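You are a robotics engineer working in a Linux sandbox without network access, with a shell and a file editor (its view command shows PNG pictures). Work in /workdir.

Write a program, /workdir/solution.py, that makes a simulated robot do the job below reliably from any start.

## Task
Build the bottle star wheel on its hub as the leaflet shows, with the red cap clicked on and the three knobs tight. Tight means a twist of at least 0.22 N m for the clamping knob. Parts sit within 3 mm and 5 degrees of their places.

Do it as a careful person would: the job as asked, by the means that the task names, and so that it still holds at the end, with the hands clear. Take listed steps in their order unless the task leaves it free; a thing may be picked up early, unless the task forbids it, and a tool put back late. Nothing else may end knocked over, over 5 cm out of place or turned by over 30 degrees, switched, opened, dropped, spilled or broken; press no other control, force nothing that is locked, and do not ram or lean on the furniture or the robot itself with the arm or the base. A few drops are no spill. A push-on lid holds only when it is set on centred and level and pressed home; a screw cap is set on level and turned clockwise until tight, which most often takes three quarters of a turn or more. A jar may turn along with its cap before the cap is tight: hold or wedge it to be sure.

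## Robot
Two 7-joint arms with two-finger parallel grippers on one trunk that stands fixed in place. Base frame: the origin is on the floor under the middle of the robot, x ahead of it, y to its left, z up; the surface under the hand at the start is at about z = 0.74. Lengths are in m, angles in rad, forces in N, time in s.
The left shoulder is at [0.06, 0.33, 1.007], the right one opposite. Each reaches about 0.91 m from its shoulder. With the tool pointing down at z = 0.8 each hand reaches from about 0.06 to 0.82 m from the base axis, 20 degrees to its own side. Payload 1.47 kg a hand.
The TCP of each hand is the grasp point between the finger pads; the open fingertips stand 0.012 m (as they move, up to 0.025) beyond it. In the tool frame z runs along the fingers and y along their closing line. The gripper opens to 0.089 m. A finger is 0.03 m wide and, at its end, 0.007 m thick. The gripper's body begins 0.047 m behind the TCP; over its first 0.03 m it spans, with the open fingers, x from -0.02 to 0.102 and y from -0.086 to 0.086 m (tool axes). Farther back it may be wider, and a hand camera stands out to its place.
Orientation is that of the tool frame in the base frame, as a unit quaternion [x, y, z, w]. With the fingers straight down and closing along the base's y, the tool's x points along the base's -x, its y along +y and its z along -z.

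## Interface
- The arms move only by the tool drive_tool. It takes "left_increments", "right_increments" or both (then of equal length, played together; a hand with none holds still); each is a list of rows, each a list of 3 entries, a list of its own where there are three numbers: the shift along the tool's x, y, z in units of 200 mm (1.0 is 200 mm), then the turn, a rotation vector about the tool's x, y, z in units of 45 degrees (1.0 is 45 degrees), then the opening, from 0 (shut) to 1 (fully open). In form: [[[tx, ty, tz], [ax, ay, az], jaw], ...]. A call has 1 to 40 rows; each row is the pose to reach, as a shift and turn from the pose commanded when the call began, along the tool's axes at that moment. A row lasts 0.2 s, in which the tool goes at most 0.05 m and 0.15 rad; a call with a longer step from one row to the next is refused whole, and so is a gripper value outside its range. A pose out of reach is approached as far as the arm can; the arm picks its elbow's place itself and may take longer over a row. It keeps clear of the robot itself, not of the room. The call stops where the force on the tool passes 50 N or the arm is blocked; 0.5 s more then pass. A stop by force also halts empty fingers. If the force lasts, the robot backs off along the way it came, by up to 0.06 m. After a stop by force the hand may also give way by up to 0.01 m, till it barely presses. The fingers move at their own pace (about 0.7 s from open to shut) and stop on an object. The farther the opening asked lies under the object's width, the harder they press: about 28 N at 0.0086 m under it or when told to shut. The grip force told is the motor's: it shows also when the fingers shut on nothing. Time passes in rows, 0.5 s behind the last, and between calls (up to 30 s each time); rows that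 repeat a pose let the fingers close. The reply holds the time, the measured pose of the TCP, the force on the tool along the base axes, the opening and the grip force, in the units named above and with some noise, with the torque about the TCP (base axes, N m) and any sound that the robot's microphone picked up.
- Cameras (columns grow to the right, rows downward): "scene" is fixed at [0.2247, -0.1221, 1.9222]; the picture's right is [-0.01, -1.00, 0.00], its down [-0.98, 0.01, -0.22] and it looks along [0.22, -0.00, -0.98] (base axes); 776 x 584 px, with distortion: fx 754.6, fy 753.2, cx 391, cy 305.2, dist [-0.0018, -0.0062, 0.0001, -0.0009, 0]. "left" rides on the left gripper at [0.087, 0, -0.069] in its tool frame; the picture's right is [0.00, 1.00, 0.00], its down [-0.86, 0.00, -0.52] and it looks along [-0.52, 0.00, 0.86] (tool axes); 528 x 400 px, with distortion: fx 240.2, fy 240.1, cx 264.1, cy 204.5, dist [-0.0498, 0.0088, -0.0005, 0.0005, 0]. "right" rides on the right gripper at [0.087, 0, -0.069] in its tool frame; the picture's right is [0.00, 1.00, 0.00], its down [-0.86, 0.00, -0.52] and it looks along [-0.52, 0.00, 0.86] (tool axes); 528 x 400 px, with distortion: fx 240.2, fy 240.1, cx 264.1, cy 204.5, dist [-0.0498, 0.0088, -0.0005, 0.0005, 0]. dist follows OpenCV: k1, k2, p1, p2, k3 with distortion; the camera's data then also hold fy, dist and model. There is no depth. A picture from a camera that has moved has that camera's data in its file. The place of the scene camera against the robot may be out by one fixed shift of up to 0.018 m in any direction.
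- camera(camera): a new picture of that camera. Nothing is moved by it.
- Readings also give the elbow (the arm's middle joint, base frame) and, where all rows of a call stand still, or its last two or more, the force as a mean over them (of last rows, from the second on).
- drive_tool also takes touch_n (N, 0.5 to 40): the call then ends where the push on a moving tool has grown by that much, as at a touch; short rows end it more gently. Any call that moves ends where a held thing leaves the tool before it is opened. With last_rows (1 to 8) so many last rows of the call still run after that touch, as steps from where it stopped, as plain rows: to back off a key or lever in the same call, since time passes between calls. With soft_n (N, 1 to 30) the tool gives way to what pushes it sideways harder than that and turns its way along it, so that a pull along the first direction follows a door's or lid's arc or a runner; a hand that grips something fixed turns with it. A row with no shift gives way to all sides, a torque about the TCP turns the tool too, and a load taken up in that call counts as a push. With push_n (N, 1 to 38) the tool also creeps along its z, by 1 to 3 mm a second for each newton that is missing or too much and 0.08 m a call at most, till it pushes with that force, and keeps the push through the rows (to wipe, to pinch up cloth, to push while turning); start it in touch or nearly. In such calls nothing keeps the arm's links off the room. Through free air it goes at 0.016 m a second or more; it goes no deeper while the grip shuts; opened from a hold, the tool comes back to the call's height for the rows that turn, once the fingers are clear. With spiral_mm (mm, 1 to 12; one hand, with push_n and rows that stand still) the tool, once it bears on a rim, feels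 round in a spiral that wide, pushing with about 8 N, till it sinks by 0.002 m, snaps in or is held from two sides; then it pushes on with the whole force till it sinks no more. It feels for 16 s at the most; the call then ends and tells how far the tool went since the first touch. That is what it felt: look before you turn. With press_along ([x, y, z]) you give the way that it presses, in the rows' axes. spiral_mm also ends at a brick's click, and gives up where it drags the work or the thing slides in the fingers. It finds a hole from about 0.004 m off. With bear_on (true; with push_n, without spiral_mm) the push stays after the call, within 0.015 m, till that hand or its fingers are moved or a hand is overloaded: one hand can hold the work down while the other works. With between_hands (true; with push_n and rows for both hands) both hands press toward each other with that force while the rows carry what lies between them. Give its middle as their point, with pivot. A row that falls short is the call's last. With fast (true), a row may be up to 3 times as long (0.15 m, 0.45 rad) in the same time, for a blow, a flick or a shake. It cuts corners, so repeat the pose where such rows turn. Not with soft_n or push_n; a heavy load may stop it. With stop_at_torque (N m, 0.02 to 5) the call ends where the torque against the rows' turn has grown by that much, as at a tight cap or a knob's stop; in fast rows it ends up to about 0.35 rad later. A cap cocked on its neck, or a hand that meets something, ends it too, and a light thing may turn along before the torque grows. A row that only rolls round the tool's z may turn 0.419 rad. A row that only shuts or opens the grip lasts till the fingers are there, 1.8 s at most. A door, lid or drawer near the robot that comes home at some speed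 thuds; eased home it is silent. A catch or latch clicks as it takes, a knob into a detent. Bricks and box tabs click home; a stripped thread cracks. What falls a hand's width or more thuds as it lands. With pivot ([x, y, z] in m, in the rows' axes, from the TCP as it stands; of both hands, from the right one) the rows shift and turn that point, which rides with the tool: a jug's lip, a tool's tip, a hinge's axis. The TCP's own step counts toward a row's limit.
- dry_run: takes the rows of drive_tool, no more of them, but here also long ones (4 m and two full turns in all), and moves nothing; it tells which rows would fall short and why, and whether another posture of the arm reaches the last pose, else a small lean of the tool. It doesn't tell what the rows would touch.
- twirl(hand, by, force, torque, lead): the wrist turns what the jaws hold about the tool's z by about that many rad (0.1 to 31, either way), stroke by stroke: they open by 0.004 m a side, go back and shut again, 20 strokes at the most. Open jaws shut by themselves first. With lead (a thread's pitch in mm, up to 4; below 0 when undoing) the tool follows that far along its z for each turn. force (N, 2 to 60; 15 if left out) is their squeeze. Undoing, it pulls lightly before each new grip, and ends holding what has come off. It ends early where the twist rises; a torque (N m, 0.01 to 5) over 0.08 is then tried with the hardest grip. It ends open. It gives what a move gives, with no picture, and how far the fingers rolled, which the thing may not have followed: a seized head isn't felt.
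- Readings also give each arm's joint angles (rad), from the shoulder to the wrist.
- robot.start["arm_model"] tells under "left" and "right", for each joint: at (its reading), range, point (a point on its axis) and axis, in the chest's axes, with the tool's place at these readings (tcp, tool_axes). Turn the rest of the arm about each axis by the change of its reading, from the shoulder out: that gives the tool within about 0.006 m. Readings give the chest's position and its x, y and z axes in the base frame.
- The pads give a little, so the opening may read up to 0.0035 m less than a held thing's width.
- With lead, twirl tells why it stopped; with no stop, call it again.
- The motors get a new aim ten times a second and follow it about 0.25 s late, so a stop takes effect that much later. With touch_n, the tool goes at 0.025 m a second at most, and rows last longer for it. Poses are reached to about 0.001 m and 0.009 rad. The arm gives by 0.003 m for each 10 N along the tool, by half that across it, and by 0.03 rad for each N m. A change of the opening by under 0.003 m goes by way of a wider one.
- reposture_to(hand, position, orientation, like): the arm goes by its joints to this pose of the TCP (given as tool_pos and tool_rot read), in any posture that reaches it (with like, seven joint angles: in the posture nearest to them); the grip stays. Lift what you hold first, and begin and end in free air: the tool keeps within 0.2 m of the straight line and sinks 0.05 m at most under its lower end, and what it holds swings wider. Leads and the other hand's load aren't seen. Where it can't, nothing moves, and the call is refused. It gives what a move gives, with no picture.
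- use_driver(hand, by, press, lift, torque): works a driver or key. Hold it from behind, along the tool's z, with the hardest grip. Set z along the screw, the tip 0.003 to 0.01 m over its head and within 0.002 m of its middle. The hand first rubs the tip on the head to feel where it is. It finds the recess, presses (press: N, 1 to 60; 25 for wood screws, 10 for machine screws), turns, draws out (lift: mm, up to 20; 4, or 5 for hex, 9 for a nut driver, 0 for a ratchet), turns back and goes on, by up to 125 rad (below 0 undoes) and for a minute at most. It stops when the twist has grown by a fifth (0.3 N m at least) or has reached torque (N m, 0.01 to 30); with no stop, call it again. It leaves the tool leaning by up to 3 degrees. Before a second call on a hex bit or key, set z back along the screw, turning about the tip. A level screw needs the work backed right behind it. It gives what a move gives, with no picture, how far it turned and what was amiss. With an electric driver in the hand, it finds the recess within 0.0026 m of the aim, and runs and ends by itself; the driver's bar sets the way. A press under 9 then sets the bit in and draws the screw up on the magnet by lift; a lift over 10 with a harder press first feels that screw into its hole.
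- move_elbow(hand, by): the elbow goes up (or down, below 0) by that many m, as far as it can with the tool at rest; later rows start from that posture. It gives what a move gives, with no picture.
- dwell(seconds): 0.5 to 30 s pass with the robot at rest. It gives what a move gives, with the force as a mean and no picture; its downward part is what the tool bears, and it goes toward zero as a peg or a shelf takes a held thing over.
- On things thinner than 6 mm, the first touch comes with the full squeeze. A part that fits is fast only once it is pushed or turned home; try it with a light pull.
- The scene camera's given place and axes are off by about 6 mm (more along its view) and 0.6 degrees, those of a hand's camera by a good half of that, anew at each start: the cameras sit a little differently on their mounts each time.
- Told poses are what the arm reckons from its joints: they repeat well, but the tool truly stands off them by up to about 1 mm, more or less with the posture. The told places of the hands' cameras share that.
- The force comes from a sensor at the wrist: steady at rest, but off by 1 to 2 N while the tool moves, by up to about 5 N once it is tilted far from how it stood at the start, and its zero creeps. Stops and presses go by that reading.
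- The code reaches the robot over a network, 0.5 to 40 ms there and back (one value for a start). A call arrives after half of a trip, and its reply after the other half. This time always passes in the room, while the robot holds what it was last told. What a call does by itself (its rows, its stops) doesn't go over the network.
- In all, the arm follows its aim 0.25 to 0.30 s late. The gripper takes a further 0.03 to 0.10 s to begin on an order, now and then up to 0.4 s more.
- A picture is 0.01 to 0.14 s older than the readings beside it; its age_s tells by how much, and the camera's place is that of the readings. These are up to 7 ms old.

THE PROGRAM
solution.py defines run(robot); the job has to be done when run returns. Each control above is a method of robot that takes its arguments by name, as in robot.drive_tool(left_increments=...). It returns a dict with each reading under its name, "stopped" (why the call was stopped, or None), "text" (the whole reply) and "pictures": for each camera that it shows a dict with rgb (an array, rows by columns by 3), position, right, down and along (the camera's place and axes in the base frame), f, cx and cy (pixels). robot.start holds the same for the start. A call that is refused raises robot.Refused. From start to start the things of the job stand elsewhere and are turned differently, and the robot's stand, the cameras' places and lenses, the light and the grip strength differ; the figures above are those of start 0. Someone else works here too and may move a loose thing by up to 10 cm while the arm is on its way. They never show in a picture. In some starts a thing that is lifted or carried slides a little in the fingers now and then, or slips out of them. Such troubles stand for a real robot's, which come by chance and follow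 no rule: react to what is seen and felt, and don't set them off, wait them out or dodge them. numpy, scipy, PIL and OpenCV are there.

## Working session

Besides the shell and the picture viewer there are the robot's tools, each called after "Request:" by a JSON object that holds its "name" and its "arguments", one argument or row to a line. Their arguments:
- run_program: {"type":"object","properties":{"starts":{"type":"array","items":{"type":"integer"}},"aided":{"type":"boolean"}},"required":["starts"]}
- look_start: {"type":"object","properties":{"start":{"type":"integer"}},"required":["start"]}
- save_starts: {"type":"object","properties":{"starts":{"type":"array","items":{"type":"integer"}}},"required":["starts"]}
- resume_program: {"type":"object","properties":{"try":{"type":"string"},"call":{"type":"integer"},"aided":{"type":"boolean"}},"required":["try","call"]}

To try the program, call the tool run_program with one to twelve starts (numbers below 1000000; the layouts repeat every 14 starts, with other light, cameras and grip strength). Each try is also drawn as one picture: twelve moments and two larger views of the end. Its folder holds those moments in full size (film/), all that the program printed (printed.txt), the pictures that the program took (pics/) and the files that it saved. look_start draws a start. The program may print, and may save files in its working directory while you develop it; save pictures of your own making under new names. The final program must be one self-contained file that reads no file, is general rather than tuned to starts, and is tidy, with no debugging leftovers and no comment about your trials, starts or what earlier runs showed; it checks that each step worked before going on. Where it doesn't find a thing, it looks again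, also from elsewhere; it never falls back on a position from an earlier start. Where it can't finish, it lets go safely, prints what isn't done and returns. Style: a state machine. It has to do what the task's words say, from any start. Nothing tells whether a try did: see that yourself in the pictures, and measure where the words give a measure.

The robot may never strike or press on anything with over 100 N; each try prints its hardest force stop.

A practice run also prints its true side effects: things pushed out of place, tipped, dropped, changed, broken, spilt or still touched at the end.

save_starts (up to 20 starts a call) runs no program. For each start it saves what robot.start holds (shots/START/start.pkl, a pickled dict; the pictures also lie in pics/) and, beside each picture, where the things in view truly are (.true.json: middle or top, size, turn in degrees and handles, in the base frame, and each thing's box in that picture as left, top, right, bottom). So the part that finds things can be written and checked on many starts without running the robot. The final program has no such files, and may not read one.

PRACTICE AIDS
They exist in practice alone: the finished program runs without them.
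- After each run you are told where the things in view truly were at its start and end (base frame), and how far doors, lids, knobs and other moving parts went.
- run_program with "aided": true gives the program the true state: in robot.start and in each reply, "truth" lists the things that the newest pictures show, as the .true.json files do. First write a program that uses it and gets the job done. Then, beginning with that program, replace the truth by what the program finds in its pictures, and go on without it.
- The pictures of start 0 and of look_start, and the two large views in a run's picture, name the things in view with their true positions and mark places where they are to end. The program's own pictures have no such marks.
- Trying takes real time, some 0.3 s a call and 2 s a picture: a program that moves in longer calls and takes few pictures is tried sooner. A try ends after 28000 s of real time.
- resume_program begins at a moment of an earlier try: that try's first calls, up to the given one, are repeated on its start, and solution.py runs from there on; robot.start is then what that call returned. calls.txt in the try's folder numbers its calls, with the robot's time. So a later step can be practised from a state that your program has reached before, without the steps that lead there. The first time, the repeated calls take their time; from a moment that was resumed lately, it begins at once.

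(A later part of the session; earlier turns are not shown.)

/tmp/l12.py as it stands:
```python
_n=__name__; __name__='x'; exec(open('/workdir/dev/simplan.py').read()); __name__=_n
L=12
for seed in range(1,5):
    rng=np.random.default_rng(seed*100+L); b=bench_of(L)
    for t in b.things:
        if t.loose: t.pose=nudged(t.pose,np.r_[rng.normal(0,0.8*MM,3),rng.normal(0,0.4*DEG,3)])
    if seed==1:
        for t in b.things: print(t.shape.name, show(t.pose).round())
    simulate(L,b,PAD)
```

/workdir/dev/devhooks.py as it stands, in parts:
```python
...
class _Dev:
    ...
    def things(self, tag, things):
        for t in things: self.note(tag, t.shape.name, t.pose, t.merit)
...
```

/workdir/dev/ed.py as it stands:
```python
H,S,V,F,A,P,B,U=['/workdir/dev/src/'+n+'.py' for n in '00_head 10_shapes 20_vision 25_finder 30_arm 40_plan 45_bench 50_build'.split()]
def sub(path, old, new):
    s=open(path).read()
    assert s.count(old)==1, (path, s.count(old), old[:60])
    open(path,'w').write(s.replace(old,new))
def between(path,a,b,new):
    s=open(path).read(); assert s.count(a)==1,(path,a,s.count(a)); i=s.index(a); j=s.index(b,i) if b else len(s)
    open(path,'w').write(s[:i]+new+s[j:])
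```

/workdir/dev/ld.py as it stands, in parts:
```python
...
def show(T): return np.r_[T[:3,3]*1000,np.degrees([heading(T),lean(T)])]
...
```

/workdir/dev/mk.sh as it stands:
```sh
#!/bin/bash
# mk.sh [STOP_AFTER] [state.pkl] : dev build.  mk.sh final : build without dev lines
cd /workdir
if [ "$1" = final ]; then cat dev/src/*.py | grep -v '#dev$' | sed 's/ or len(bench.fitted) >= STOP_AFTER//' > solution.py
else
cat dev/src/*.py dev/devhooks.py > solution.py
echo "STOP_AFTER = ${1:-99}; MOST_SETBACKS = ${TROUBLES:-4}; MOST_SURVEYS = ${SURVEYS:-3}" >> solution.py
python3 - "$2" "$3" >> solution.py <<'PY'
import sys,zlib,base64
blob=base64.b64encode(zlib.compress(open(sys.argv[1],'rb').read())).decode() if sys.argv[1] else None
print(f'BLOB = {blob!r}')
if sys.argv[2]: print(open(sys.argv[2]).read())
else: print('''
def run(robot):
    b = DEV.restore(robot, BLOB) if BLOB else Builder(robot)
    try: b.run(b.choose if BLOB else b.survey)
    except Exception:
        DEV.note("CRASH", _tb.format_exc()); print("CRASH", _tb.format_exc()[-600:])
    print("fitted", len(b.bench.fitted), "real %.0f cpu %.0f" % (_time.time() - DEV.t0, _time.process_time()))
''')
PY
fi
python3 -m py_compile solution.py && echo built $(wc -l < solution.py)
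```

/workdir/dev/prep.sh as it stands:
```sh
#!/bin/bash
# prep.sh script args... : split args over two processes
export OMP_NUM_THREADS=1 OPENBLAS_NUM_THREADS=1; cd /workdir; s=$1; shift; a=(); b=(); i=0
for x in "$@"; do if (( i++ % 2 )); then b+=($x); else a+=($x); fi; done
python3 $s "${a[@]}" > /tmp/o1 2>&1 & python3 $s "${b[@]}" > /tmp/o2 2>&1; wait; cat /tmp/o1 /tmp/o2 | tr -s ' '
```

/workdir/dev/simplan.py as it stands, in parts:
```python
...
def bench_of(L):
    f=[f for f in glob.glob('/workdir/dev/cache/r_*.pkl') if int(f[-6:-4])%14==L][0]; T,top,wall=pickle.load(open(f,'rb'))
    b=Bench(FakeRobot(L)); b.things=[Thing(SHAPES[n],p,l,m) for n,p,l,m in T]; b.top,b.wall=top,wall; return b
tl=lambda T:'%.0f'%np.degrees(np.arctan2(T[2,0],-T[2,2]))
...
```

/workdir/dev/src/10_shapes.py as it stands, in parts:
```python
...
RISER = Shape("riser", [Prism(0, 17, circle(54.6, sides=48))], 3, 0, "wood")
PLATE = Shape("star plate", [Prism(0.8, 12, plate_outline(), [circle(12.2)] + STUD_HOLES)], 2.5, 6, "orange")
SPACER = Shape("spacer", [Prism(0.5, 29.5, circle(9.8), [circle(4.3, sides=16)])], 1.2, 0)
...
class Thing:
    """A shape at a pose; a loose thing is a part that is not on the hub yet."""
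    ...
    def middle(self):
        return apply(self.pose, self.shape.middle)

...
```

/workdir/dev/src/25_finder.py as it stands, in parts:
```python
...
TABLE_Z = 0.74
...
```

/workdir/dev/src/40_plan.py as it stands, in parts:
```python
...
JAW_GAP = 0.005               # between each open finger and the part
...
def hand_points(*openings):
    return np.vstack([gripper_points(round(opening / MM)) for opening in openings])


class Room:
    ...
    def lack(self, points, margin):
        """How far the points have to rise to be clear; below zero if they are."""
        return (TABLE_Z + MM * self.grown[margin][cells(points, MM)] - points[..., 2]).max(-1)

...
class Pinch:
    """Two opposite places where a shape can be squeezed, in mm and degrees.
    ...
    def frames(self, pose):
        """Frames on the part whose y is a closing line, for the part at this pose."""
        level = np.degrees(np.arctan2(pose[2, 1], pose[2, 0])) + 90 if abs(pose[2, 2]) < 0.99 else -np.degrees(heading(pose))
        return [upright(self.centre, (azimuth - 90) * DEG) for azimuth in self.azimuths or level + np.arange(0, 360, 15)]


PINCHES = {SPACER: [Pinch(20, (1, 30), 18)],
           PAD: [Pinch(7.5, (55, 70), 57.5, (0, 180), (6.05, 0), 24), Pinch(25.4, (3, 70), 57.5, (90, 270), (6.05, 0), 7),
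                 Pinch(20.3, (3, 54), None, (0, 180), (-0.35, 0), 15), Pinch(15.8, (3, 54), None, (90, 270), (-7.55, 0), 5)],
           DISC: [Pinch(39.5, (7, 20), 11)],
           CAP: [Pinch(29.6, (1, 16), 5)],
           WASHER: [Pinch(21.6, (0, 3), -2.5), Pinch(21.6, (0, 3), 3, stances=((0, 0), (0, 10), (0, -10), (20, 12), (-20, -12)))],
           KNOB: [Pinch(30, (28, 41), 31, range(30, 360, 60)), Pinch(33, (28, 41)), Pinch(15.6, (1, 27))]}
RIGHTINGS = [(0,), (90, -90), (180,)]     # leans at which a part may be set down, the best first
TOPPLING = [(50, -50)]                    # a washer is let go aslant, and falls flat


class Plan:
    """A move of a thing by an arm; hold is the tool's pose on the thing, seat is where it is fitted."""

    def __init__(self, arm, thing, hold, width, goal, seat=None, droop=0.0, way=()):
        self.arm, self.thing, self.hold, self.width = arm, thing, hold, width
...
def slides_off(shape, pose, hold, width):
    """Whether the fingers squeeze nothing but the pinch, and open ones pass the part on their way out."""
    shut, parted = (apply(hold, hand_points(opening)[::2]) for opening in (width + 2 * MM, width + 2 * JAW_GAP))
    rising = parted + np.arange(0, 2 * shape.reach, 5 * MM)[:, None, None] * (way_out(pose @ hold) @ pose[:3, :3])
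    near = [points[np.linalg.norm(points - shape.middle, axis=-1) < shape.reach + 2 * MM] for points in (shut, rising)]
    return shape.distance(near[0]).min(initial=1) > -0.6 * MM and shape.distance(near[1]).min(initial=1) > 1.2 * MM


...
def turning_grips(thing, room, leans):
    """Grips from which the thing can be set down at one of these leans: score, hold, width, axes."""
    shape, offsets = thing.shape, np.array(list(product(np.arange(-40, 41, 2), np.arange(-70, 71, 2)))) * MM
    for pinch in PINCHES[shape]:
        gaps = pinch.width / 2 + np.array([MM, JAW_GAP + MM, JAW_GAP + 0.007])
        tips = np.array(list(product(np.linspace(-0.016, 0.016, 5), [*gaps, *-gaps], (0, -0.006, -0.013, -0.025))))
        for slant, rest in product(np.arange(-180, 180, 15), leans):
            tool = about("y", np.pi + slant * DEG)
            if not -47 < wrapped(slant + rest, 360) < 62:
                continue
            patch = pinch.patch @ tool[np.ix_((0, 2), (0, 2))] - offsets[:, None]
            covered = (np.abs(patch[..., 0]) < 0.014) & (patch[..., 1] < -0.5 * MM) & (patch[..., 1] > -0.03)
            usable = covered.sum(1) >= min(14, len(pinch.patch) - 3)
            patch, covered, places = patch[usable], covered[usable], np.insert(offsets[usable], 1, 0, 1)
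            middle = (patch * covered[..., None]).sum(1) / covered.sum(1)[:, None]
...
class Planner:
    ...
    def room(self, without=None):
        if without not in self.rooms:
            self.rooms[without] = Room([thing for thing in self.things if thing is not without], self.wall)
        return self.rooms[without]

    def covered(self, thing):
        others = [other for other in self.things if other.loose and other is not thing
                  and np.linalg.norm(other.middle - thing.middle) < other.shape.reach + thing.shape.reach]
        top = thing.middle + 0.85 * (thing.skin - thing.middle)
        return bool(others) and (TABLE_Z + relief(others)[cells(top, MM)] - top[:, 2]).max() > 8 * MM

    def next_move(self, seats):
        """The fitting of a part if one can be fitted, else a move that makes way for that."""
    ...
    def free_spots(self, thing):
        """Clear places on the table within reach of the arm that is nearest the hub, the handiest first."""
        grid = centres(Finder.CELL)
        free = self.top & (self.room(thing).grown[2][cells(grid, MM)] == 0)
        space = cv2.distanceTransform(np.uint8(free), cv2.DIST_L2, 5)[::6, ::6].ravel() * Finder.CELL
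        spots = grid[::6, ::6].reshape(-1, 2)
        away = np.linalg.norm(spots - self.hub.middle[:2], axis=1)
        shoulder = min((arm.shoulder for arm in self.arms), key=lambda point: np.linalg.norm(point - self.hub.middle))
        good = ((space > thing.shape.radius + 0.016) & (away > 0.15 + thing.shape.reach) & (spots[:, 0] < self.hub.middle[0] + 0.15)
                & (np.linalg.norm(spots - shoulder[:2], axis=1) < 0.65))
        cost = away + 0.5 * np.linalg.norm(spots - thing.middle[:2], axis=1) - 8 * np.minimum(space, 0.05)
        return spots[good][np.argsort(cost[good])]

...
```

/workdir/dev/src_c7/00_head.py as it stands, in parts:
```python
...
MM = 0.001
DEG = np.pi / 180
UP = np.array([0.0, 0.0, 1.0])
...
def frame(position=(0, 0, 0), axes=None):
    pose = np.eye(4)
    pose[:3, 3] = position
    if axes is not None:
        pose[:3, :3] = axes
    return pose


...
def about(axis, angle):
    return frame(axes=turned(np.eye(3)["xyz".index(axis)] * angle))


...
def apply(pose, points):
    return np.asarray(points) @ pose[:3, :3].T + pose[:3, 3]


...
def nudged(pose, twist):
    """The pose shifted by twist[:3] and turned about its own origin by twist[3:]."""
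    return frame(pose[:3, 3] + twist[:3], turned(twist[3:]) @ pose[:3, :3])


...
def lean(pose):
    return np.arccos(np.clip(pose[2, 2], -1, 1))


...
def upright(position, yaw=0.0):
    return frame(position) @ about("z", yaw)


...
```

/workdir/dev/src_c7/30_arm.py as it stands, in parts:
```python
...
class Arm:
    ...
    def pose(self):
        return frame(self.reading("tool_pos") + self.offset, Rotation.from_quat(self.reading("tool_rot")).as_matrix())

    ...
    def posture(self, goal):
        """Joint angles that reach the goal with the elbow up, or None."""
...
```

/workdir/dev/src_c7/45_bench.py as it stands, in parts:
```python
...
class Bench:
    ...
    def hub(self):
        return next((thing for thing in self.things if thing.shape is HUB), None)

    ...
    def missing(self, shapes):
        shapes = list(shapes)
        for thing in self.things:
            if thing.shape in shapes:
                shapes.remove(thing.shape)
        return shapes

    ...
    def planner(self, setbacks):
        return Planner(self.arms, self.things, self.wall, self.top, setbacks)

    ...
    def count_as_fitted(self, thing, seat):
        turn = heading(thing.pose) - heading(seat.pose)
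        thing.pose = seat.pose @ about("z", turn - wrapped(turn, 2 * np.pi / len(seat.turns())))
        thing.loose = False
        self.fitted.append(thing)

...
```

```bash
cd /workdir && cat > /tmp/e1.py <<'EOF'
exec(open('/workdir/dev/ed.py').read())
sub(P,'''        return [upright(self.centre, (azimuth - 90) * DEG) for azimuth in self.azimuths or level + np.arange(0, 360, 15)]

''','''        return [upright(self.centre, (azimuth - 90) * DEG) for azimuth in self.azimuths or level + np.arange(0, 360, 15)]

    def rests(self, leans):
        """The leans of those frames at which the part has one of these leans."""
        return leans


class EndPinch(Pinch):
    """The two ends of a round part that lies; from this pinch it can only be laid down again."""

    def frames(self, pose):
        top = upright(UP * self.width / 2, np.arctan2(pose[2, 1], pose[2, 0])) @ about("y", np.pi / 2)
        return [top @ about("z", turn) for turn in (np.pi / 2, -np.pi / 2)]

    def rests(self, leans):
        return [0] if 90 in leans else []

''')
sub(P,'PINCHES = {SPACER: [Pinch(20, (1, 30), 18)],','PINCHES = {SPACER: [Pinch(20, (1, 30), 18), EndPinch(30, (-7, 8), breadth=14)],')
sub(P,'product(np.arange(-180, 180, 15), leans):','product(np.arange(-180, 180, 15), pinch.rests(leans)):')
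EOF
python3 /tmp/e1.py && dev/mk.sh && cat > dev/basefuzz.py <<'EOF'
# native layouts with pose noise: L:seed
_n=__name__; __name__='x'; exec(open('/workdir/dev/simplan.py').read()); __name__=_n
for arg in sys.argv[1:]:
    L,seed=map(int,arg.split(':')); rng=np.random.default_rng(seed*100+L); b=bench_of(L); T0=time.time(); out=[]
    for t in b.things:
        if t.loose: t.pose=nudged(t.pose,np.r_[rng.normal(0,0.8*MM,3),rng.normal(0,0.4*DEG,3)])
    try:
        while b.seats() and len(out)<45:
            seats=b.seats()
            if not any(t.loose and t.shape is seats[0].shape for t in b.things): out.append('MISSING'); break
            plan=b.planner(0).next_move(seats); t=plan.thing; b.arms.sort(key=lambda a:a is not plan.arm)
            if t.shape is PLATE and lean(t.pose)<2*DEG and t.pose[2,3]>0.752 and b.missing([RISER]*2): b.things.append(Thing(RISER,upright((*t.pose[:2,3],TABLE_Z))))
            out.append(t.shape.name.split()[-1][:2]+('' if plan.seat else '>%.0f'%(lean(plan.goal)/DEG))+('D%.0f'%(plan.droop/DEG) if t.shape is PLATE else ''))
            t.pose=plan.goal
            if plan.seat: b.count_as_fitted(t,plan.seat)
            else: t.moves+=1
    except Trouble as e: out.append('FAIL %s %s'%(e,[show(t.pose).round().tolist() for t in b.things if t.loose and t.shape is seats[0].shape]))
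    print(arg,len(out),' '.join(o for o in out if len(o)>2),'%.0fs'%(time.time()-T0),flush=True)
EOF
OMP_NUM_THREADS=1 python3 /tmp/l12.py | tail -4 | cut -c1-700
```

```text
built 2369
12 R:pad[0>0 w20 tilt 0>-0 [ 50 -13] to [ 53 -32]] R:pad[0>0 w20 tilt -15>-15 [76 -9] to [55  4]] R:plate(D0 psi-60)<6s> L:spacer[0>0 w20 tilt 0>-0 [66 27] to [61  2]]<5s> L:spacer[0>0 w20 tilt 0>-0 [66 33] to [61  2]] R:pad[1>0 w20 tilt 1>-0 [51 -7] to [ 61 -34]] L:pad[1>0 w25 tilt 1>-0 [50  0] to [50  2]] R:washer[0>50 w22 tilt 45>-5 [43 -7] to [53 -1]]<7s> R:washer[50>50 w22 tilt 5>5 [53 -1] to [53 -1]]<6s> R:pad[0>0 w25 tilt -0>-0 [50  2] to [50  2]]<7s> FAIL there is no way to fit a spacer[array([462., -26., 748.,  98.,  90.])] 13 50s
12 R:pad[1>0 w25 tilt 1>-0 [ 50 -13] to [ 53 -32]] R:pad[1>0 w20 tilt -16>-15 [76 -9] to [55  4]] R:plate(D0 psi-60)<6s> L:spacer[1>0 w20 tilt 1>-0 [66 27] to [61  2]]<5s> L:spacer[0>0 w20 tilt 0>-0 [66 33] to [61  2]]<4s> R:pad[1>0 w25 tilt 1>-0 [51 -7] to [ 61 -34]] R:pad[0>0 w25 tilt 0>-0 [50  0] to [50  2]] R:spacer[91>90 w20 tilt -1>-0 [48 -2] to [ 58 -38]] R:spacer[90>0 w20 tilt 60>-30 [ 57 -39] to [ 57 -39]] R:plate(D55 psi60) 13 30s
12 R:pad[0>0 w20 tilt 0>-0 [ 50 -13] to [ 53 -32]] R:pad[0>0 w20 tilt -15>-15 [76 -9] to [55  4]] R:plate(D0 psi-60)<6s> L:spacer[1>0 w20 tilt 1>-0 [66 27] to [61  2]]<4s> L:spacer[0>0 w20 tilt 0>-0 [66 33] to [61  2]] R:pad[0>0 w25 tilt 0>-0 [51 -7] to [ 61 -34]] R:pad[0>0 w25 tilt 0>-0 [50  0] to [50  4]] R:spacer[90>90 w20 tilt 0>-0 [48 -2] to [ 56 -38]] R:spacer[90>0 w20 tilt 60>-30 [ 55 -39] to [ 55 -39]] R:plate(D55 psi60) 13 26s
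12 R:pad[1>0 w25 tilt 1>-0 [ 50 -13] to [57  4]] R:pad[0>0 w20 tilt -15>-15 [76 -9] to [ 61 -34]] R:plate(D0 psi-60)<5s> L:spacer[1>0 w20 tilt 1>-0 [66 27] to [61  2]]<5s> L:spacer[1>0 w20 tilt 1>-0 [66 33] to [61  2]] R:pad[1>0 w25 tilt 1>-0 [51 -7] to [ 53 -32]] R:pad[1>0 w20 tilt 1>-0 [50  0] to [52  2]] R:spacer[90>90 w20 tilt 0>-0 [48 -2] to [ 56 -38]] R:spacer[90>0 w20 tilt 60>-30 [ 55 -39] to [ 55 -39]] R:plate(D55 psi60) 13 25s
```

```bash
cd /workdir && cat > /tmp/l12b.py <<'EOF'
_n=__name__; __name__='x'; exec(open('/workdir/dev/simplan.py').read()); __name__=_n
L=12; seed=1
rng=np.random.default_rng(seed*100+L); b=bench_of(L)
for t in b.things:
    if t.loose: t.pose=nudged(t.pose,np.r_[rng.normal(0,0.8*MM,3),rng.normal(0,0.4*DEG,3)])
for k in range(6):
    plan=b.planner(0).next_move(b.seats()); t=plan.thing; b.arms.sort(key=lambda a:a is not plan.arm); t.pose=plan.goal
    if plan.seat: b.count_as_fitted(t,plan.seat)
    else: t.moves+=1
t=[t for t in b.things if t.loose and t.shape is SPACER and lean(t.pose)>1][0]
pl=b.planner(0)
print(show(t.pose), pl.covered(t))
for o in b.things:
    if np.linalg.norm(o.middle-t.middle)<0.12: print(o.shape.name, show(o.pose).round())
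gs=sorted(turning_grips(t,pl.room(t),(90,-90)),key=lambda g:-g[0])
for g in gs[:24]:
    grip=t.pose@g[1]; pts=apply(grip,hand_points(g[2],g[2]+2*JAW_GAP))
    print('%.1f'%g[0],g[2],show(grip).round(),tl(grip),[a.hand[0] for a in b.arms if a.posture(grip) is not None],[round(pl.room(t).lack(pts,m)*1e3,1) for m in (3,2)],slides_off(SPACER,t.pose,g[1],g[2]),slides_off(SPACER,frame(axes=g[3]),g[1],g[2]))
EOF
OMP_NUM_THREADS=1 python3 /tmp/l12b.py
```

```text
[461.63 -25.94 748.3   98.16  89.78] False
pad [ 497.    1.  742. -161.    1.]
pad [513. -70. 739.  75.   1.]
pad [552.  40. 740.  67.   0.]
washer [ 430. -120.  759.    1.    1.]
washer [431. -66. 757.   2.   0.]
spacer [462. -26. 748.  98.  90.]
4.6 0.02 [ 469.  -25.  773. -172.  150.] 30 ['l'] [np.float64(39.9), np.float64(39.6)] True True
4.6 0.02 [ 470.  -25.  774. -172.  165.] 15 ['l'] [np.float64(41.4), np.float64(37.6)] True True
3.4 0.02 [470. -25. 774.   8. 165.] -15 ['l', 'r'] [np.float64(41.4), np.float64(37.6)] True True
2.2 0.02 [469. -25. 773.   8. 150.] -30 ['l', 'r'] [np.float64(39.9), np.float64(39.6)] True True
-3.5 0.02 [ 475.  -24.  773. -172.  135.] 45 ['l'] [np.float64(50.1), np.float64(49.8)] True True
-7.1 0.02 [475. -24. 773.   8. 135.] -45 ['l', 'r'] [np.float64(50.1), np.float64(49.8)] True True
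```

```bash
cd /workdir && sed -i 's/EndPinch(30, (-7, 8), breadth=14)/EndPinch(30, (-9, 10), breadth=10)/' dev/src/40_plan.py && dev/mk.sh && OMP_NUM_THREADS=1 python3 /tmp/l12b.py | tail -22 | cut -c1-170;  OMP_NUM_THREADS=1 python3 /tmp/l12.py | tail -4 | cut -c150-700
```

```text
built 2369
[461.63 -25.94 748.3   98.16  89.78] False
pad [ 497.    1.  742. -161.    1.]
pad [513. -70. 739.  75.   1.]
pad [552.  40. 740.  67.   0.]
washer [ 430. -120.  759.    1.    1.]
washer [431. -66. 757.   2.   0.]
spacer [462. -26. 748.  98.  90.]
4.6 0.02 [ 469.  -25.  773. -172.  150.] 30 ['l'] [np.float64(39.9), np.float64(39.6)] True True
4.6 0.02 [ 470.  -25.  774. -172.  165.] 15 ['l'] [np.float64(41.4), np.float64(37.6)] True True
3.4 0.02 [470. -25. 774.   8. 165.] -15 ['l', 'r'] [np.float64(41.4), np.float64(37.6)] True True
2.2 0.02 [469. -25. 773.   8. 150.] -30 ['l', 'r'] [np.float64(39.9), np.float64(39.6)] True True
-3.5 0.02 [ 475.  -24.  773. -172.  135.] 45 ['l'] [np.float64(50.1), np.float64(49.8)] True True
-7.1 0.02 [475. -24. 773.   8. 135.] -45 ['l', 'r'] [np.float64(50.1), np.float64(49.8)] True True
66 27] to [61  2]]<4s> L:spacer[0>0 w20 tilt 0>-0 [66 33] to [61  2]] R:pad[1>0 w20 tilt 1>-0 [51 -7] to [ 61 -34]] L:pad[1>0 w25 tilt 1>-0 [50  0] to [50  2]] L:spacer[90>90 w30 tilt -0>-0 [48 -2] to [51 -3]] L:spacer[90>0 w20 tilt 60>-30 [50 -3] to [50 -3]] R:plate(D55 psi60) 13 26s
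0 [48 -2] to [ 58 -40]] R:spacer[90>0 w20 tilt 60>-30 [ 57 -41] to [ 61 -32]] L:spacer[1>0 w20 tilt 1>-0 [66 27] to [61  2]] L:spacer[0>0 w20 tilt 0>-0 [66 33] to [61  2]] R:plate(D55 psi60) 11 23s
66 27] to [61  2]]<4s> L:spacer[0>0 w20 tilt 0>-0 [66 33] to [61  2]] R:pad[0>0 w25 tilt 0>-0 [51 -7] to [ 61 -34]] R:pad[0>0 w25 tilt 0>-0 [50  0] to [50  4]] R:spacer[90>90 w20 tilt 0>-0 [48 -2] to [ 56 -38]] R:spacer[90>0 w20 tilt 60>-30 [ 55 -39] to [ 55 -39]] R:plate(D55 psi60) 13 23s
66 27] to [61  2]]<4s> L:spacer[1>0 w20 tilt 1>-0 [66 33] to [61  2]] R:pad[1>0 w25 tilt 1>-0 [51 -7] to [ 53 -32]] R:pad[1>0 w20 tilt 1>-0 [50  0] to [52  2]] R:spacer[90>90 w20 tilt 0>-0 [48 -2] to [ 56 -38]] R:spacer[90>0 w20 tilt 60>-30 [ 55 -39] to [ 55 -39]] R:plate(D55 psi60) 13 23s
```

```bash
cd /workdir && cat > /tmp/e2.py <<'EOF'
exec(open('/workdir/dev/ed.py').read())
sub(P,'''        away = np.linalg.norm(spots - self.hub.middle[:2], axis=1)
        shoulder''','''        away, moved = (np.linalg.norm(spots - other.middle[:2], axis=1) for other in (self.hub, thing))
        shoulder''')
sub(P,'''                & (np.linalg.norm(spots - shoulder[:2], axis=1) < 0.65))
        cost = away + 0.5 * np.linalg.norm(spots - thing.middle[:2], axis=1) - 8 * np.minimum(space, 0.05)''','''                & (np.linalg.norm(spots - shoulder[:2], axis=1) < 0.65) & (moved >= 0.06 * (lean(thing.pose) < 12 * DEG)))
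        cost = away + 0.5 * moved - 8 * np.minimum(space, 0.05)''')
EOF
python3 /tmp/e2.py && dev/mk.sh && dev/prep.sh dev/basefuzz.py $(for s in 1 2 3; do for L in $(seq 0 13); do echo $L:$s; done; done) | sort -n | cut -c1-200
```

```text
built 2369
Still running in the background as job /tmp/bash_jobs.1000/5e131bc3179d (pid 10135).
```

```bash
cat /tmp/bash_jobs.1000/5e131bc3179d/stdout
```

```text
built 2369
0:1 26 sp>0 plD55 plD55 pa>0 pa>0 ca>0 kn>0 kn>90 kn>0 22s
0:2 26 sp>0 plD55 plD55 pa>0 pa>0 ca>0 kn>0 kn>90 kn>0 22s
0:3 26 sp>0 plD55 plD55 pa>0 pa>0 ca>0 kn>0 kn>90 kn>0 22s
1:1 23 sp>0 kn>0 plD55 plD55 pa>0 pa>0 19s
1:2 24 sp>0 kn>0 plD55 plD55 pa>0 pa>0 pa>0 20s
1:3 24 sp>0 kn>0 plD55 plD55 pa>0 pa>0 pa>0 20s
2:1 22 pa>0 kn>0 plD55 plD55 pa>0 17s
2:2 22 pa>0 kn>0 plD55 plD55 pa>0 18s
2:3 22 pa>0 kn>0 plD55 plD55 pa>0 20s
3:1 25 sp>0 sp>0 kn>0 pa>0 plD55 plD55 pa>0 pa>0 22s
3:2 25 sp>0 sp>0 kn>0 pa>0 plD55 plD55 pa>0 pa>0 22s
3:3 25 sp>0 kn>0 sp>0 pa>0 plD55 plD55 pa>0 pa>0 22s
4:1 23 kn>0 sp>0 plD55 plD55 pa>0 pa>0 19s
4:2 23 kn>0 sp>0 plD55 plD55 pa>0 pa>0 20s
4:3 23 kn>0 sp>0 plD55 plD55 pa>0 pa>0 21s
5:1 23 kn>90 plD55 plD55 pa>0 kn>90 kn>0 18s
5:2 22 kn>90 plD55 plD55 pa>0 kn>0 17s
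5:3 23 pa>0 kn>90 plD55 plD55 pa>0 kn>0 19s
6:1 27 kn>0 kn>0 plD55 sp>0 sp>90 sp>0 plD55 pa>0 pa>0 pa>0 25s
6:2 27 kn>0 kn>0 plD55 sp>0 sp>90 sp>0 plD55 pa>0 pa>0 pa>0 26s
6:3 27 kn>0 kn>0 plD55 sp>0 sp>90 sp>0 plD55 pa>0 pa>0 pa>0 30s
7:1 23 sp>0 kn>90 plD55 plD55 pa>0 kn>0 16s
7:2 24 sp>0 sp>0 kn>90 plD55 plD55 pa>0 kn>0 20s
7:3 23 sp>0 kn>90 plD55 plD55 pa>0 kn>0 19s
8:1 23 kn>0 sp>0 plD0 plD55 pa>0 pa>0 52s
8:2 23 kn>0 sp>0 plD0 plD55 pa>0 pa>0 55s
8:3 23 kn>0 sp>0 plD0 plD55 pa>0 pa>0 60s
9:1 22 kn>0 kn>0 pa>0 plD55 plD55 19s
9:2 22 kn>0 kn>0 pa>0 plD55 plD55 21s
9:3 22 kn>0 pa>0 kn>0 plD55 plD55 21s
10:1 28 sp>0 ca>0 kn>90 sp>0 plD55 plD55 kn>0 kn>90 kn>0 kn>90 kn>0 24s
10:2 29 sp>0 ca>0 kn>90 sp>0 plD55 plD55 kn>90 kn>0 kn>90 kn>0 kn>90 kn>0 30s
10:3 29 sp>0 kn>90 ca>0 sp>0 plD55 plD55 kn>90 kn>0 kn>90 kn>0 kn>90 kn>0 31s
11:1 25 kn>0 pa>0 plD55 sp>0 plD55 pa>0 pa>0 kn>0 25s
11:2 25 kn>0 pa>0 plD55 sp>0 plD55 pa>0 pa>0 kn>0 27s
11:3 25 kn>0 pa>0 plD55 sp>0 plD55 pa>0 pa>0 kn>0 29s
12:1 28 pa>0 pa>0 plD0 sp>0 sp>0 pa>0 pa>0 sp>0 plD55 pa>0 pa>0 36s
12:2 27 pa>0 pa>0 plD0 sp>90 sp>0 sp>0 sp>0 plD55 pa>0 pa>0 37s
12:3 28 pa>0 pa>0 plD0 sp>0 sp>0 pa>0 pa>0 sp>0 plD55 pa>0 pa>0 36s
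13:1 25 sp>0 sp>0 plD15 plD55 pa>90 pa>0 pa>0 pa>0 34s
13:2 25 sp>0 sp>0 plD55 plD55 pa>90 pa>0 pa>0 pa>0 21s
13:3 25 sp>0 sp>0 plD55 plD55 pa>90 pa>0 pa>0 pa>0 23s
```

```bash
cd /workdir && rm -rf dev/src_c8 && cp -r dev/src dev/src_c8 && TROUBLES=6 SURVEYS=5 dev/mk.sh && df -h /workdir | tail -1
```

```text
built 2369
/dev/vda        252G  4.5G   77G   6% /
```

Request:
{"name": "run_program", "arguments": {
  "starts": [86,87,89,90,91,92,94]
}}

```text
start 86: the program ran to its end; ended at 1503 s after 642 calls; force stops 0; side effects: none; picture: runs/027_start86/film.png
truly, at the start (base frame, m): star plate middle [0.575, 0.22, 0.764], turned -82.0 degrees; star plate middle [0.577, -0.254, 0.762], turned 175.0 degrees; pocket pad middle [0.519, 0.428, 0.775], turned -29.0 degrees; pocket pad middle [0.394, 0.126, 0.775], turned -5.0 degrees; pocket pad middle [0.521, 0.042, 0.775], turned 18.0 degrees; pocket pad middle [0.465, 0.286, 0.751], turned 52.0 degrees; pocket pad middle [0.421, 0.457, 0.775], turned 107.0 degrees; pocket pad middle [0.415, 0.082, 0.775], turned -113.0 degrees; spacer middle [0.385, 0.203, 0.755], turned 87.0 degrees; brass washer middle [0.33, 0.033, 0.759], turned -90.0 degrees; spacer middle [0.295, 0.155, 0.755], turned -125.0 degrees; brass washer middle [0.33, -0.02, 0.759], turned -90.0 degrees; spacer middle [0.415, -0.265, 0.755], turned 146.0 degrees; brass washer middle [0.33, -0.073, 0.759], turned -90.0 degrees; clamp disc middle [0.517, -0.571, 0.75], turned -28.0 degrees; clamping knob middle [0.406, -0.051, 0.76], turned -68.0 degrees
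truly, at the end (base frame, m): star plate middle [0.53, -0.05, 0.823], turned -90.0 degrees; star plate middle [0.53, -0.05, 0.781], turned -150.0 degrees; pocket pad middle [0.47, -0.086, 0.81], turned -150.0 degrees; pocket pad middle [0.469, -0.016, 0.81], turned 150.0 degrees; pocket pad middle [0.53, 0.02, 0.81], turned 90.0 degrees; pocket pad middle [0.53, -0.12, 0.81], turned -90.0 degrees; pocket pad middle [0.591, -0.016, 0.81], turned 30.0 degrees; clamping knob middle [0.509, -0.014, 0.858], turned -94.0 degrees; clamping knob middle [0.572, -0.05, 0.858], turned 28.0 degrees; shaft cap middle [0.53, -0.05, 0.858], turned 120.0 degrees; screw cap box middle [0.355, -1.045, 0.758], turned -3.0 degrees; capsule box middle [0.48, -1.04, 0.76], turned 4.0 degrees
The star wheel is built.
fitted 19 real 1345 cpu 134

start 87: the program ran to its end; ended at 1593 s after 717 calls; force stops 0; side effects: none; picture: runs/027_start87/film.png
truly, at the start (base frame, m): star plate middle [0.575, 0.12, 0.764], turned -82.0 degrees; star plate middle [0.503, -0.609, 0.75], turned 90.0 degrees; pocket pad middle [0.297, 0.277, 0.775], turned 116.0 degrees; pocket pad middle [0.378, 0.434, 0.775], turned -157.0 degrees; pocket pad middle [0.426, -0.071, 0.775], turned -72.0 degrees; pocket pad middle [0.598, 0.384, 0.775], turned -171.0 degrees; pocket pad middle [0.586, 0.281, 0.775], turned 94.0 degrees; pocket pad middle [0.435, -0.029, 0.775], turned 99.0 degrees; spacer middle [0.587, 0.325, 0.755], turned 10.0 degrees; brass washer middle [0.33, -0.067, 0.759], turned -90.0 degrees; spacer middle [0.484, -0.216, 0.765], turned 177.0 degrees; brass washer middle [0.33, -0.12, 0.759], turned -90.0 degrees; spacer middle [0.487, -0.038, 0.755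], turned -102.0 degrees; brass washer middle [0.33, -0.173, 0.759], turned -90.0 degrees; clamp disc middle [0.402, -0.568, 0.75], turned -103.0 degrees; clamping knob middle [0.387, -0.377, 0.76], turned -103.0 degrees
truly, at the end (base frame, m): star plate middle [0.53, -0.15, 0.781], turned -90.0 degrees; star plate middle [0.53, -0.15, 0.823], turned 151.0 degrees; pocket pad middle [0.469, -0.116, 0.81], turned 151.0 degrees; pocket pad middle [0.591, -0.185, 0.81], turned -29.0 degrees; pocket pad middle [0.53, -0.08, 0.81], turned 90.0 degrees; pocket pad middle [0.531, -0.22, 0.81], turned -89.0 degrees; pocket pad middle [0.469, -0.185, 0.81], turned -149.0 degrees; pocket pad middle [0.59, -0.115, 0.81], turned 31.0 degrees; brass washer middle [0.509, -0.187, 0.836], turned -80.0 degrees; brass washer middle [0.509, -0.114, 0.836], turned -80.0 degrees; spacer middle [0.508, -0.114, 0.802], turned -55.0 degrees; brass washer middle [0.572, -0.15, 0.836], turned -57.0 degrees; clamp disc middle [0.53, -0.15, 0.839], turned -90.0 degrees; clamping knob middle [0.509, -0.186, 0.858], turned -155.0 degrees; clamping knob middle [0.509, -0.114, 0.858], turned -152.0 degrees; clamping knob middle [0.572, -0.15, 0.858], turned 90.0 degrees
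The star wheel is built.
fitted 19 real 1383 cpu 125

start 89: the program ran to its end; ended at 1520 s after 640 calls; force stops 0; side effects: none; picture: runs/027_start89/film.png
truly, at the start (base frame, m): star plate middle [0.625, 0.27, 0.764], turned -82.0 degrees; star plate middle [0.659, -0.353, 0.759], turned -92.0 degrees; pocket pad middle [0.438, 0.549, 0.775], turned -11.0 degrees; pocket pad middle [0.43, 0.245, 0.775], turned 135.0 degrees; pocket pad middle [0.447, -0.016, 0.775], turned -165.0 degrees; pocket pad middle [0.435, 0.192, 0.775], turned 8.0 degrees; pocket pad middle [0.576, 0.47, 0.775], turned -144.0 degrees; pocket pad middle [0.579, 0.417, 0.775], turned 58.0 degrees; spacer middle [0.437, 0.095, 0.755], turned -74.0 degrees; brass washer middle [0.38, 0.083, 0.759], turned -90.0 degrees; spacer middle [0.501, 0.431, 0.755], turned 166.0 degrees; brass washer middle [0.38, 0.03, 0.759], turned -90.0 degrees; spacer middle [0.483, 0.098, 0.755], turned 118.0 degrees; brass washer middle [0.38, -0.023, 0.759], turned -90.0 degrees; clamp disc middle [0.417, -0.393, 0.75], turned -18.0 degrees; clamping knob middle [0.335, -0.061, 0.76], turned -13.0 degrees
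truly, at the end (base frame, m): star plate middle [0.58, 0.0, 0.781], turned -90.0 degrees; star plate middle [0.58, 0.0, 0.823], turned -30.0 degrees; pocket pad middle [0.64, -0.035, 0.81], turned -30.0 degrees; pocket pad middle [0.519, -0.035, 0.81], turned -150.0 degrees; pocket pad middle [0.58, 0.07, 0.81], turned 90.0 degrees; pocket pad middle [0.519, 0.035, 0.81], turned 150.0 degrees; pocket pad middle [0.579, -0.07, 0.81], turned -90.0 degrees; pocket pad middle [0.64, 0.035, 0.81], turned 30.0 degrees; brass washer middle [0.559, -0.036, 0.836], turned -82.0 degrees; brass washer middle [0.559, 0.036, 0.836], turned -93.0 degrees; brass washer middle [0.622, 0.0, 0.836], turned -99.0 degrees; clamp disc middle [0.579, 0.0, 0.839], turned -30.0 degrees; clamping knob middle [0.559, 0.036, 0.858], turned -32.0 degrees; clamping knob middle [0.559, -0.036, 0.858], turned 143.0 degrees; clamping knob middle [0.622, 0.0, 0.858], turned 93.0 degrees; shaft cap middle [0.58, 0.0, 0.858], turned 60.0 degrees
The star wheel is built.
fitted 19 real 1331 cpu 128

start 90: the program ran to its end; ended at 1971 s after 953 calls; force stops 0; side effects: none; picture: runs/027_start90/film.png
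truly, at the start (base frame, m): star plate middle [0.582, -0.01, 0.759], turned 163.0 degrees; star plate middle [0.556, -0.514, 0.761], turned -38.0 degrees; pocket pad middle [0.496, 0.156, 0.775], turned -7.0 degrees; pocket pad middle [0.587, 0.227, 0.775], turned -35.0 degrees; pocket pad middle [0.331, 0.186, 0.775], turned 143.0 degrees; pocket pad middle [0.584, 0.285, 0.775], turned -102.0 degrees; pocket pad middle [0.582, 0.163, 0.775], turned 169.0 degrees; pocket pad middle [0.471, 0.301, 0.775], turned -178.0 degrees; spacer middle [0.412, 0.201, 0.759], turned -116.0 degrees; brass washer middle [0.38, -0.117, 0.759], turned -90.0 degrees; spacer middle [0.434, -0.297, 0.749], turned 90.0 degrees; brass washer middle [0.38, -0.17, 0.759], turned -90.0 degrees; spacer middle [0.461, -0.288, 0.755], turned 18.0 degrees; brass washer middle [0.38, -0.223, 0.759], turned -90.0 degrees; clamp disc middle [0.435, -0.61, 0.75], turned -85.0 degrees; clamping knob middle [0.336, -0.345, 0.76], turned -102.0 degrees
truly, at the end (base frame, m): star plate middle [0.58, -0.199, 0.781], turned 90.0 degrees; star plate middle [0.58, -0.2, 0.823], turned -30.0 degrees; pocket pad middle [0.519, -0.165, 0.81], turned 150.0 degrees; pocket pad middle [0.519, -0.235, 0.81], turned -150.0 degrees; pocket pad middle [0.58, -0.13, 0.81], turned 90.0 degrees; pocket pad middle [0.64, -0.235, 0.81], turned -30.0 degrees; brass washer middle [0.559, -0.163, 0.836], turned -80.0 degrees; brass washer middle [0.622, -0.2, 0.836], turned -91.0 degrees; clamp disc middle [0.58, -0.2, 0.839], turned -90.0 degrees; clamping knob middle [0.559, -0.163, 0.858], turned -155.0 degrees
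Setback: the hub and a star plate are not in sight.
Setback: the hub and a star plate are not in sight.
Setback: the knob is not where it was.
Setback: the pad does not go onto its seat.
The star wheel is built.
fitted 19 real 1733 cpu 189

start 91: the program ran to its end; ended at 1146 s after 543 calls; force stops 0; side effects: none; picture: runs/027_start91/film.png
truly, at the start (base frame, m): star plate middle [0.575, 0.22, 0.764], turned -82.0 degrees; star plate middle [0.565, -0.415, 0.759], turned 67.0 degrees; pocket pad middle [0.537, 0.389, 0.775], turned -28.0 degrees; pocket pad middle [0.392, 0.13, 0.775], turned 118.0 degrees; pocket pad middle [0.285, 0.016, 0.775], turned 42.0 degrees; pocket pad middle [0.394, 0.187, 0.775], turned 146.0 degrees; pocket pad middle [0.375, 0.201, 0.755], turned -180.0 degrees; pocket pad middle [0.366, 0.456, 0.775], turned 115.0 degrees; spacer middle [0.287, 0.246, 0.755], turned -170.0 degrees; brass washer middle [0.33, 0.033, 0.759], turned -90.0 degrees; spacer middle [0.437, -0.029, 0.755], turned -56.0 degrees; brass washer middle [0.33, -0.02, 0.759], turned -90.0 degrees; spacer middle [0.471, 0.072, 0.755], turned 128.0 degrees; brass washer middle [0.33, -0.073, 0.759], turned -90.0 degrees; clamp disc middle [0.453, -0.407, 0.75], turned -68.0 degrees; clamping knob middle [0.667, -0.092, 0.756], turned -107.0 degrees
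truly, at the end (base frame, m): star plate middle [0.53, -0.049, 0.781], turned -90.0 degrees; star plate middle [0.565, -0.415, 0.759], turned 67.0 degrees; pocket pad middle [0.392, 0.13, 0.775], turned 118.0 degrees; pocket pad middle [0.285, 0.016, 0.775], turned 42.0 degrees; pocket pad middle [0.394, 0.187, 0.775], turned 146.0 degrees; pocket pad middle [0.375, 0.201, 0.755], turned -180.0 degrees; pocket pad middle [0.366, 0.456, 0.775], turned 115.0 degrees; spacer middle [0.287, 0.246, 0.755], turned -170.0 degrees; brass washer middle [0.33, 0.033, 0.759], turned -90.0 degrees; brass washer middle [0.33, -0.02, 0.759], turned -90.0 degrees; spacer middle [0.509, -0.014, 0.802], turned 122.0 degrees; brass washer middle [0.33, -0.073, 0.759], turned -90.0 degrees; clamp disc middle [0.453, -0.407, 0.75], turned -68.0 degrees; clamping knob middle [0.387, -0.086, 0.76], turned -75.0 degrees; clamping knob middle [0.394, -0.282, 0.76], turned -88.0 degrees; shaft cap middle [0.511, -0.202, 0.748], turned -65.0 degrees
Setback: the spacer is not where it was.
Setback: there is no way to fit a spacer.
Setback: the spacer is not where it was.
Setback: the spacer is not where it was.
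Setback: the spacer is not where it was.
Setback: the spacer is not where it was.
Setback: the spacer is not where it was.
Not fitted: 1 x star plate, 1 x clamp disc, 1 x red cap, 6 x pad, 1 x spacer, 3 x washer, 3 x knob
fitted 3 real 1417 cpu 517

start 92: the program ran to its end; ended at 1531 s after 660 calls; force stops 0; side effects: none; picture: runs/027_start92/film.png
truly, at the start (base frame, m): star plate middle [0.625, 0.22, 0.764], turned -82.0 degrees; star plate middle [0.518, -0.33, 0.759], turned 3.0 degrees; pocket pad middle [0.454, 0.038, 0.775], turned 32.0 degrees; pocket pad middle [0.456, 0.482, 0.775], turned -112.0 degrees; pocket pad middle [0.512, 0.466, 0.775], turned -147.0 degrees; pocket pad middle [0.673, 0.42, 0.775], turned 118.0 degrees; pocket pad middle [0.344, 0.231, 0.775], turned -113.0 degrees; pocket pad middle [0.355, 0.497, 0.775], turned -173.0 degrees; spacer middle [0.444, -0.029, 0.755], turned 88.0 degrees; brass washer middle [0.38, 0.033, 0.759], turned -90.0 degrees; spacer middle [0.33, 0.311, 0.755], turned 9.0 degrees; brass washer middle [0.38, -0.02, 0.759], turned -90.0 degrees; spacer middle [0.558, 0.062, 0.755], turned 154.0 degrees; brass washer middle [0.38, -0.073, 0.759], turned -90.0 degrees; clamp disc middle [0.535, -0.451, 0.75], turned -73.0 degrees; clamping knob middle [0.619, 0.04, 0.76], turned -140.0 degrees
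truly, at the end (base frame, m): star plate middle [0.58, -0.05, 0.781], turned -90.0 degrees; star plate middle [0.58, -0.05, 0.823], turned -30.0 degrees; pocket pad middle [0.641, -0.015, 0.81], turned 31.0 degrees; pocket pad middle [0.58, -0.12, 0.81], turned -88.0 degrees; pocket pad middle [0.52, -0.085, 0.81], turned -149.0 degrees; pocket pad middle [0.519, -0.015, 0.81], turned 150.0 degrees; pocket pad middle [0.58, 0.02, 0.81], turned 91.0 degrees; pocket pad middle [0.641, -0.085, 0.81], turned -29.0 degrees; brass washer middle [0.559, -0.086, 0.836], turned -98.0 degrees; brass washer middle [0.559, -0.014, 0.836], turned -91.0 degrees; brass washer middle [0.622, -0.049, 0.836], turned -93.0 degrees; clamp disc middle [0.581, -0.05, 0.839], turned -90.0 degrees; clamping knob middle [0.559, -0.013, 0.858], turned -154.0 degrees; clamping knob middle [0.559, -0.086, 0.858], turned -95.0 degrees; clamping knob middle [0.622, -0.05, 0.858], turned -149.0 degrees; shaft cap middle [0.58, -0.05, 0.858], turned 167.0 degrees
The star wheel is built.
fitted 19 real 1397 cpu 164

start 94: the program ran to its end; ended at 1735 s after 793 calls; force stops 0; side effects: none; picture: runs/027_start94/film.png
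truly, at the start (base frame, m): star plate middle [0.581, 0.308, 0.76], turned 107.0 degrees; star plate middle [0.565, -0.403, 0.76], turned -16.0 degrees; pocket pad middle [0.396, 0.32, 0.779], turned -91.0 degrees; pocket pad middle [0.46, 0.484, 0.775], turned -134.0 degrees; pocket pad middle [0.54, 0.135, 0.775], turned 79.0 degrees; pocket pad middle [0.358, 0.487, 0.775], turned 178.0 degrees; pocket pad middle [0.406, 0.135, 0.775], turned 167.0 degrees; pocket pad middle [0.284, 0.488, 0.775], turned 3.0 degrees; spacer middle [0.48, 0.127, 0.755], turned 87.0 degrees; brass washer middle [0.33, 0.033, 0.759], turned -90.0 degrees; spacer middle [0.541, 0.06, 0.755], turned -4.0 degrees; brass washer middle [0.33, -0.02, 0.759], turned -90.0 degrees; spacer middle [0.523, -0.182, 0.755], turned 108.0 degrees; brass washer middle [0.33, -0.073, 0.759], turned -90.0 degrees; clamp disc middle [0.44, -0.387, 0.75], turned -97.0 degrees; clamping knob middle [0.43, 0.129, 0.756], turned -168.0 degrees
truly, at the end (base frame, m): star plate middle [0.53, -0.05, 0.823], turned 30.0 degrees; star plate middle [0.53, -0.05, 0.781], turned 30.0 degrees; pocket pad middle [0.47, -0.015, 0.81], turned 150.0 degrees; pocket pad middle [0.469, -0.085, 0.81], turned -150.0 degrees; pocket pad middle [0.591, -0.016, 0.81], turned 30.0 degrees; pocket pad middle [0.53, -0.12, 0.81], turned -89.0 degrees; pocket pad middle [0.531, 0.02, 0.81], turned 90.0 degrees; pocket pad middle [0.591, -0.085, 0.81], turned -30.0 degrees; brass washer middle [0.509, -0.086, 0.836], turned -113.0 degrees; brass washer middle [0.509, -0.014, 0.836], turned -97.0 degrees; brass washer middle [0.572, -0.05, 0.836], turned -86.0 degrees; clamp disc middle [0.53, -0.05, 0.839], turned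 -90.0 degrees; clamping knob middle [0.572, -0.05, 0.858], turned -153.0 degrees; clamping knob middle [0.509, -0.086, 0.858], turned -155.0 degrees; clamping knob middle [0.509, -0.014, 0.858], turned 147.0 degrees; shaft cap middle [0.53, -0.05, 0.858], turned -99.0 degrees
Setback: the fingers did not close on the spacer as they should.
The star wheel is built.
fitted 19 real 1532 cpu 168
```

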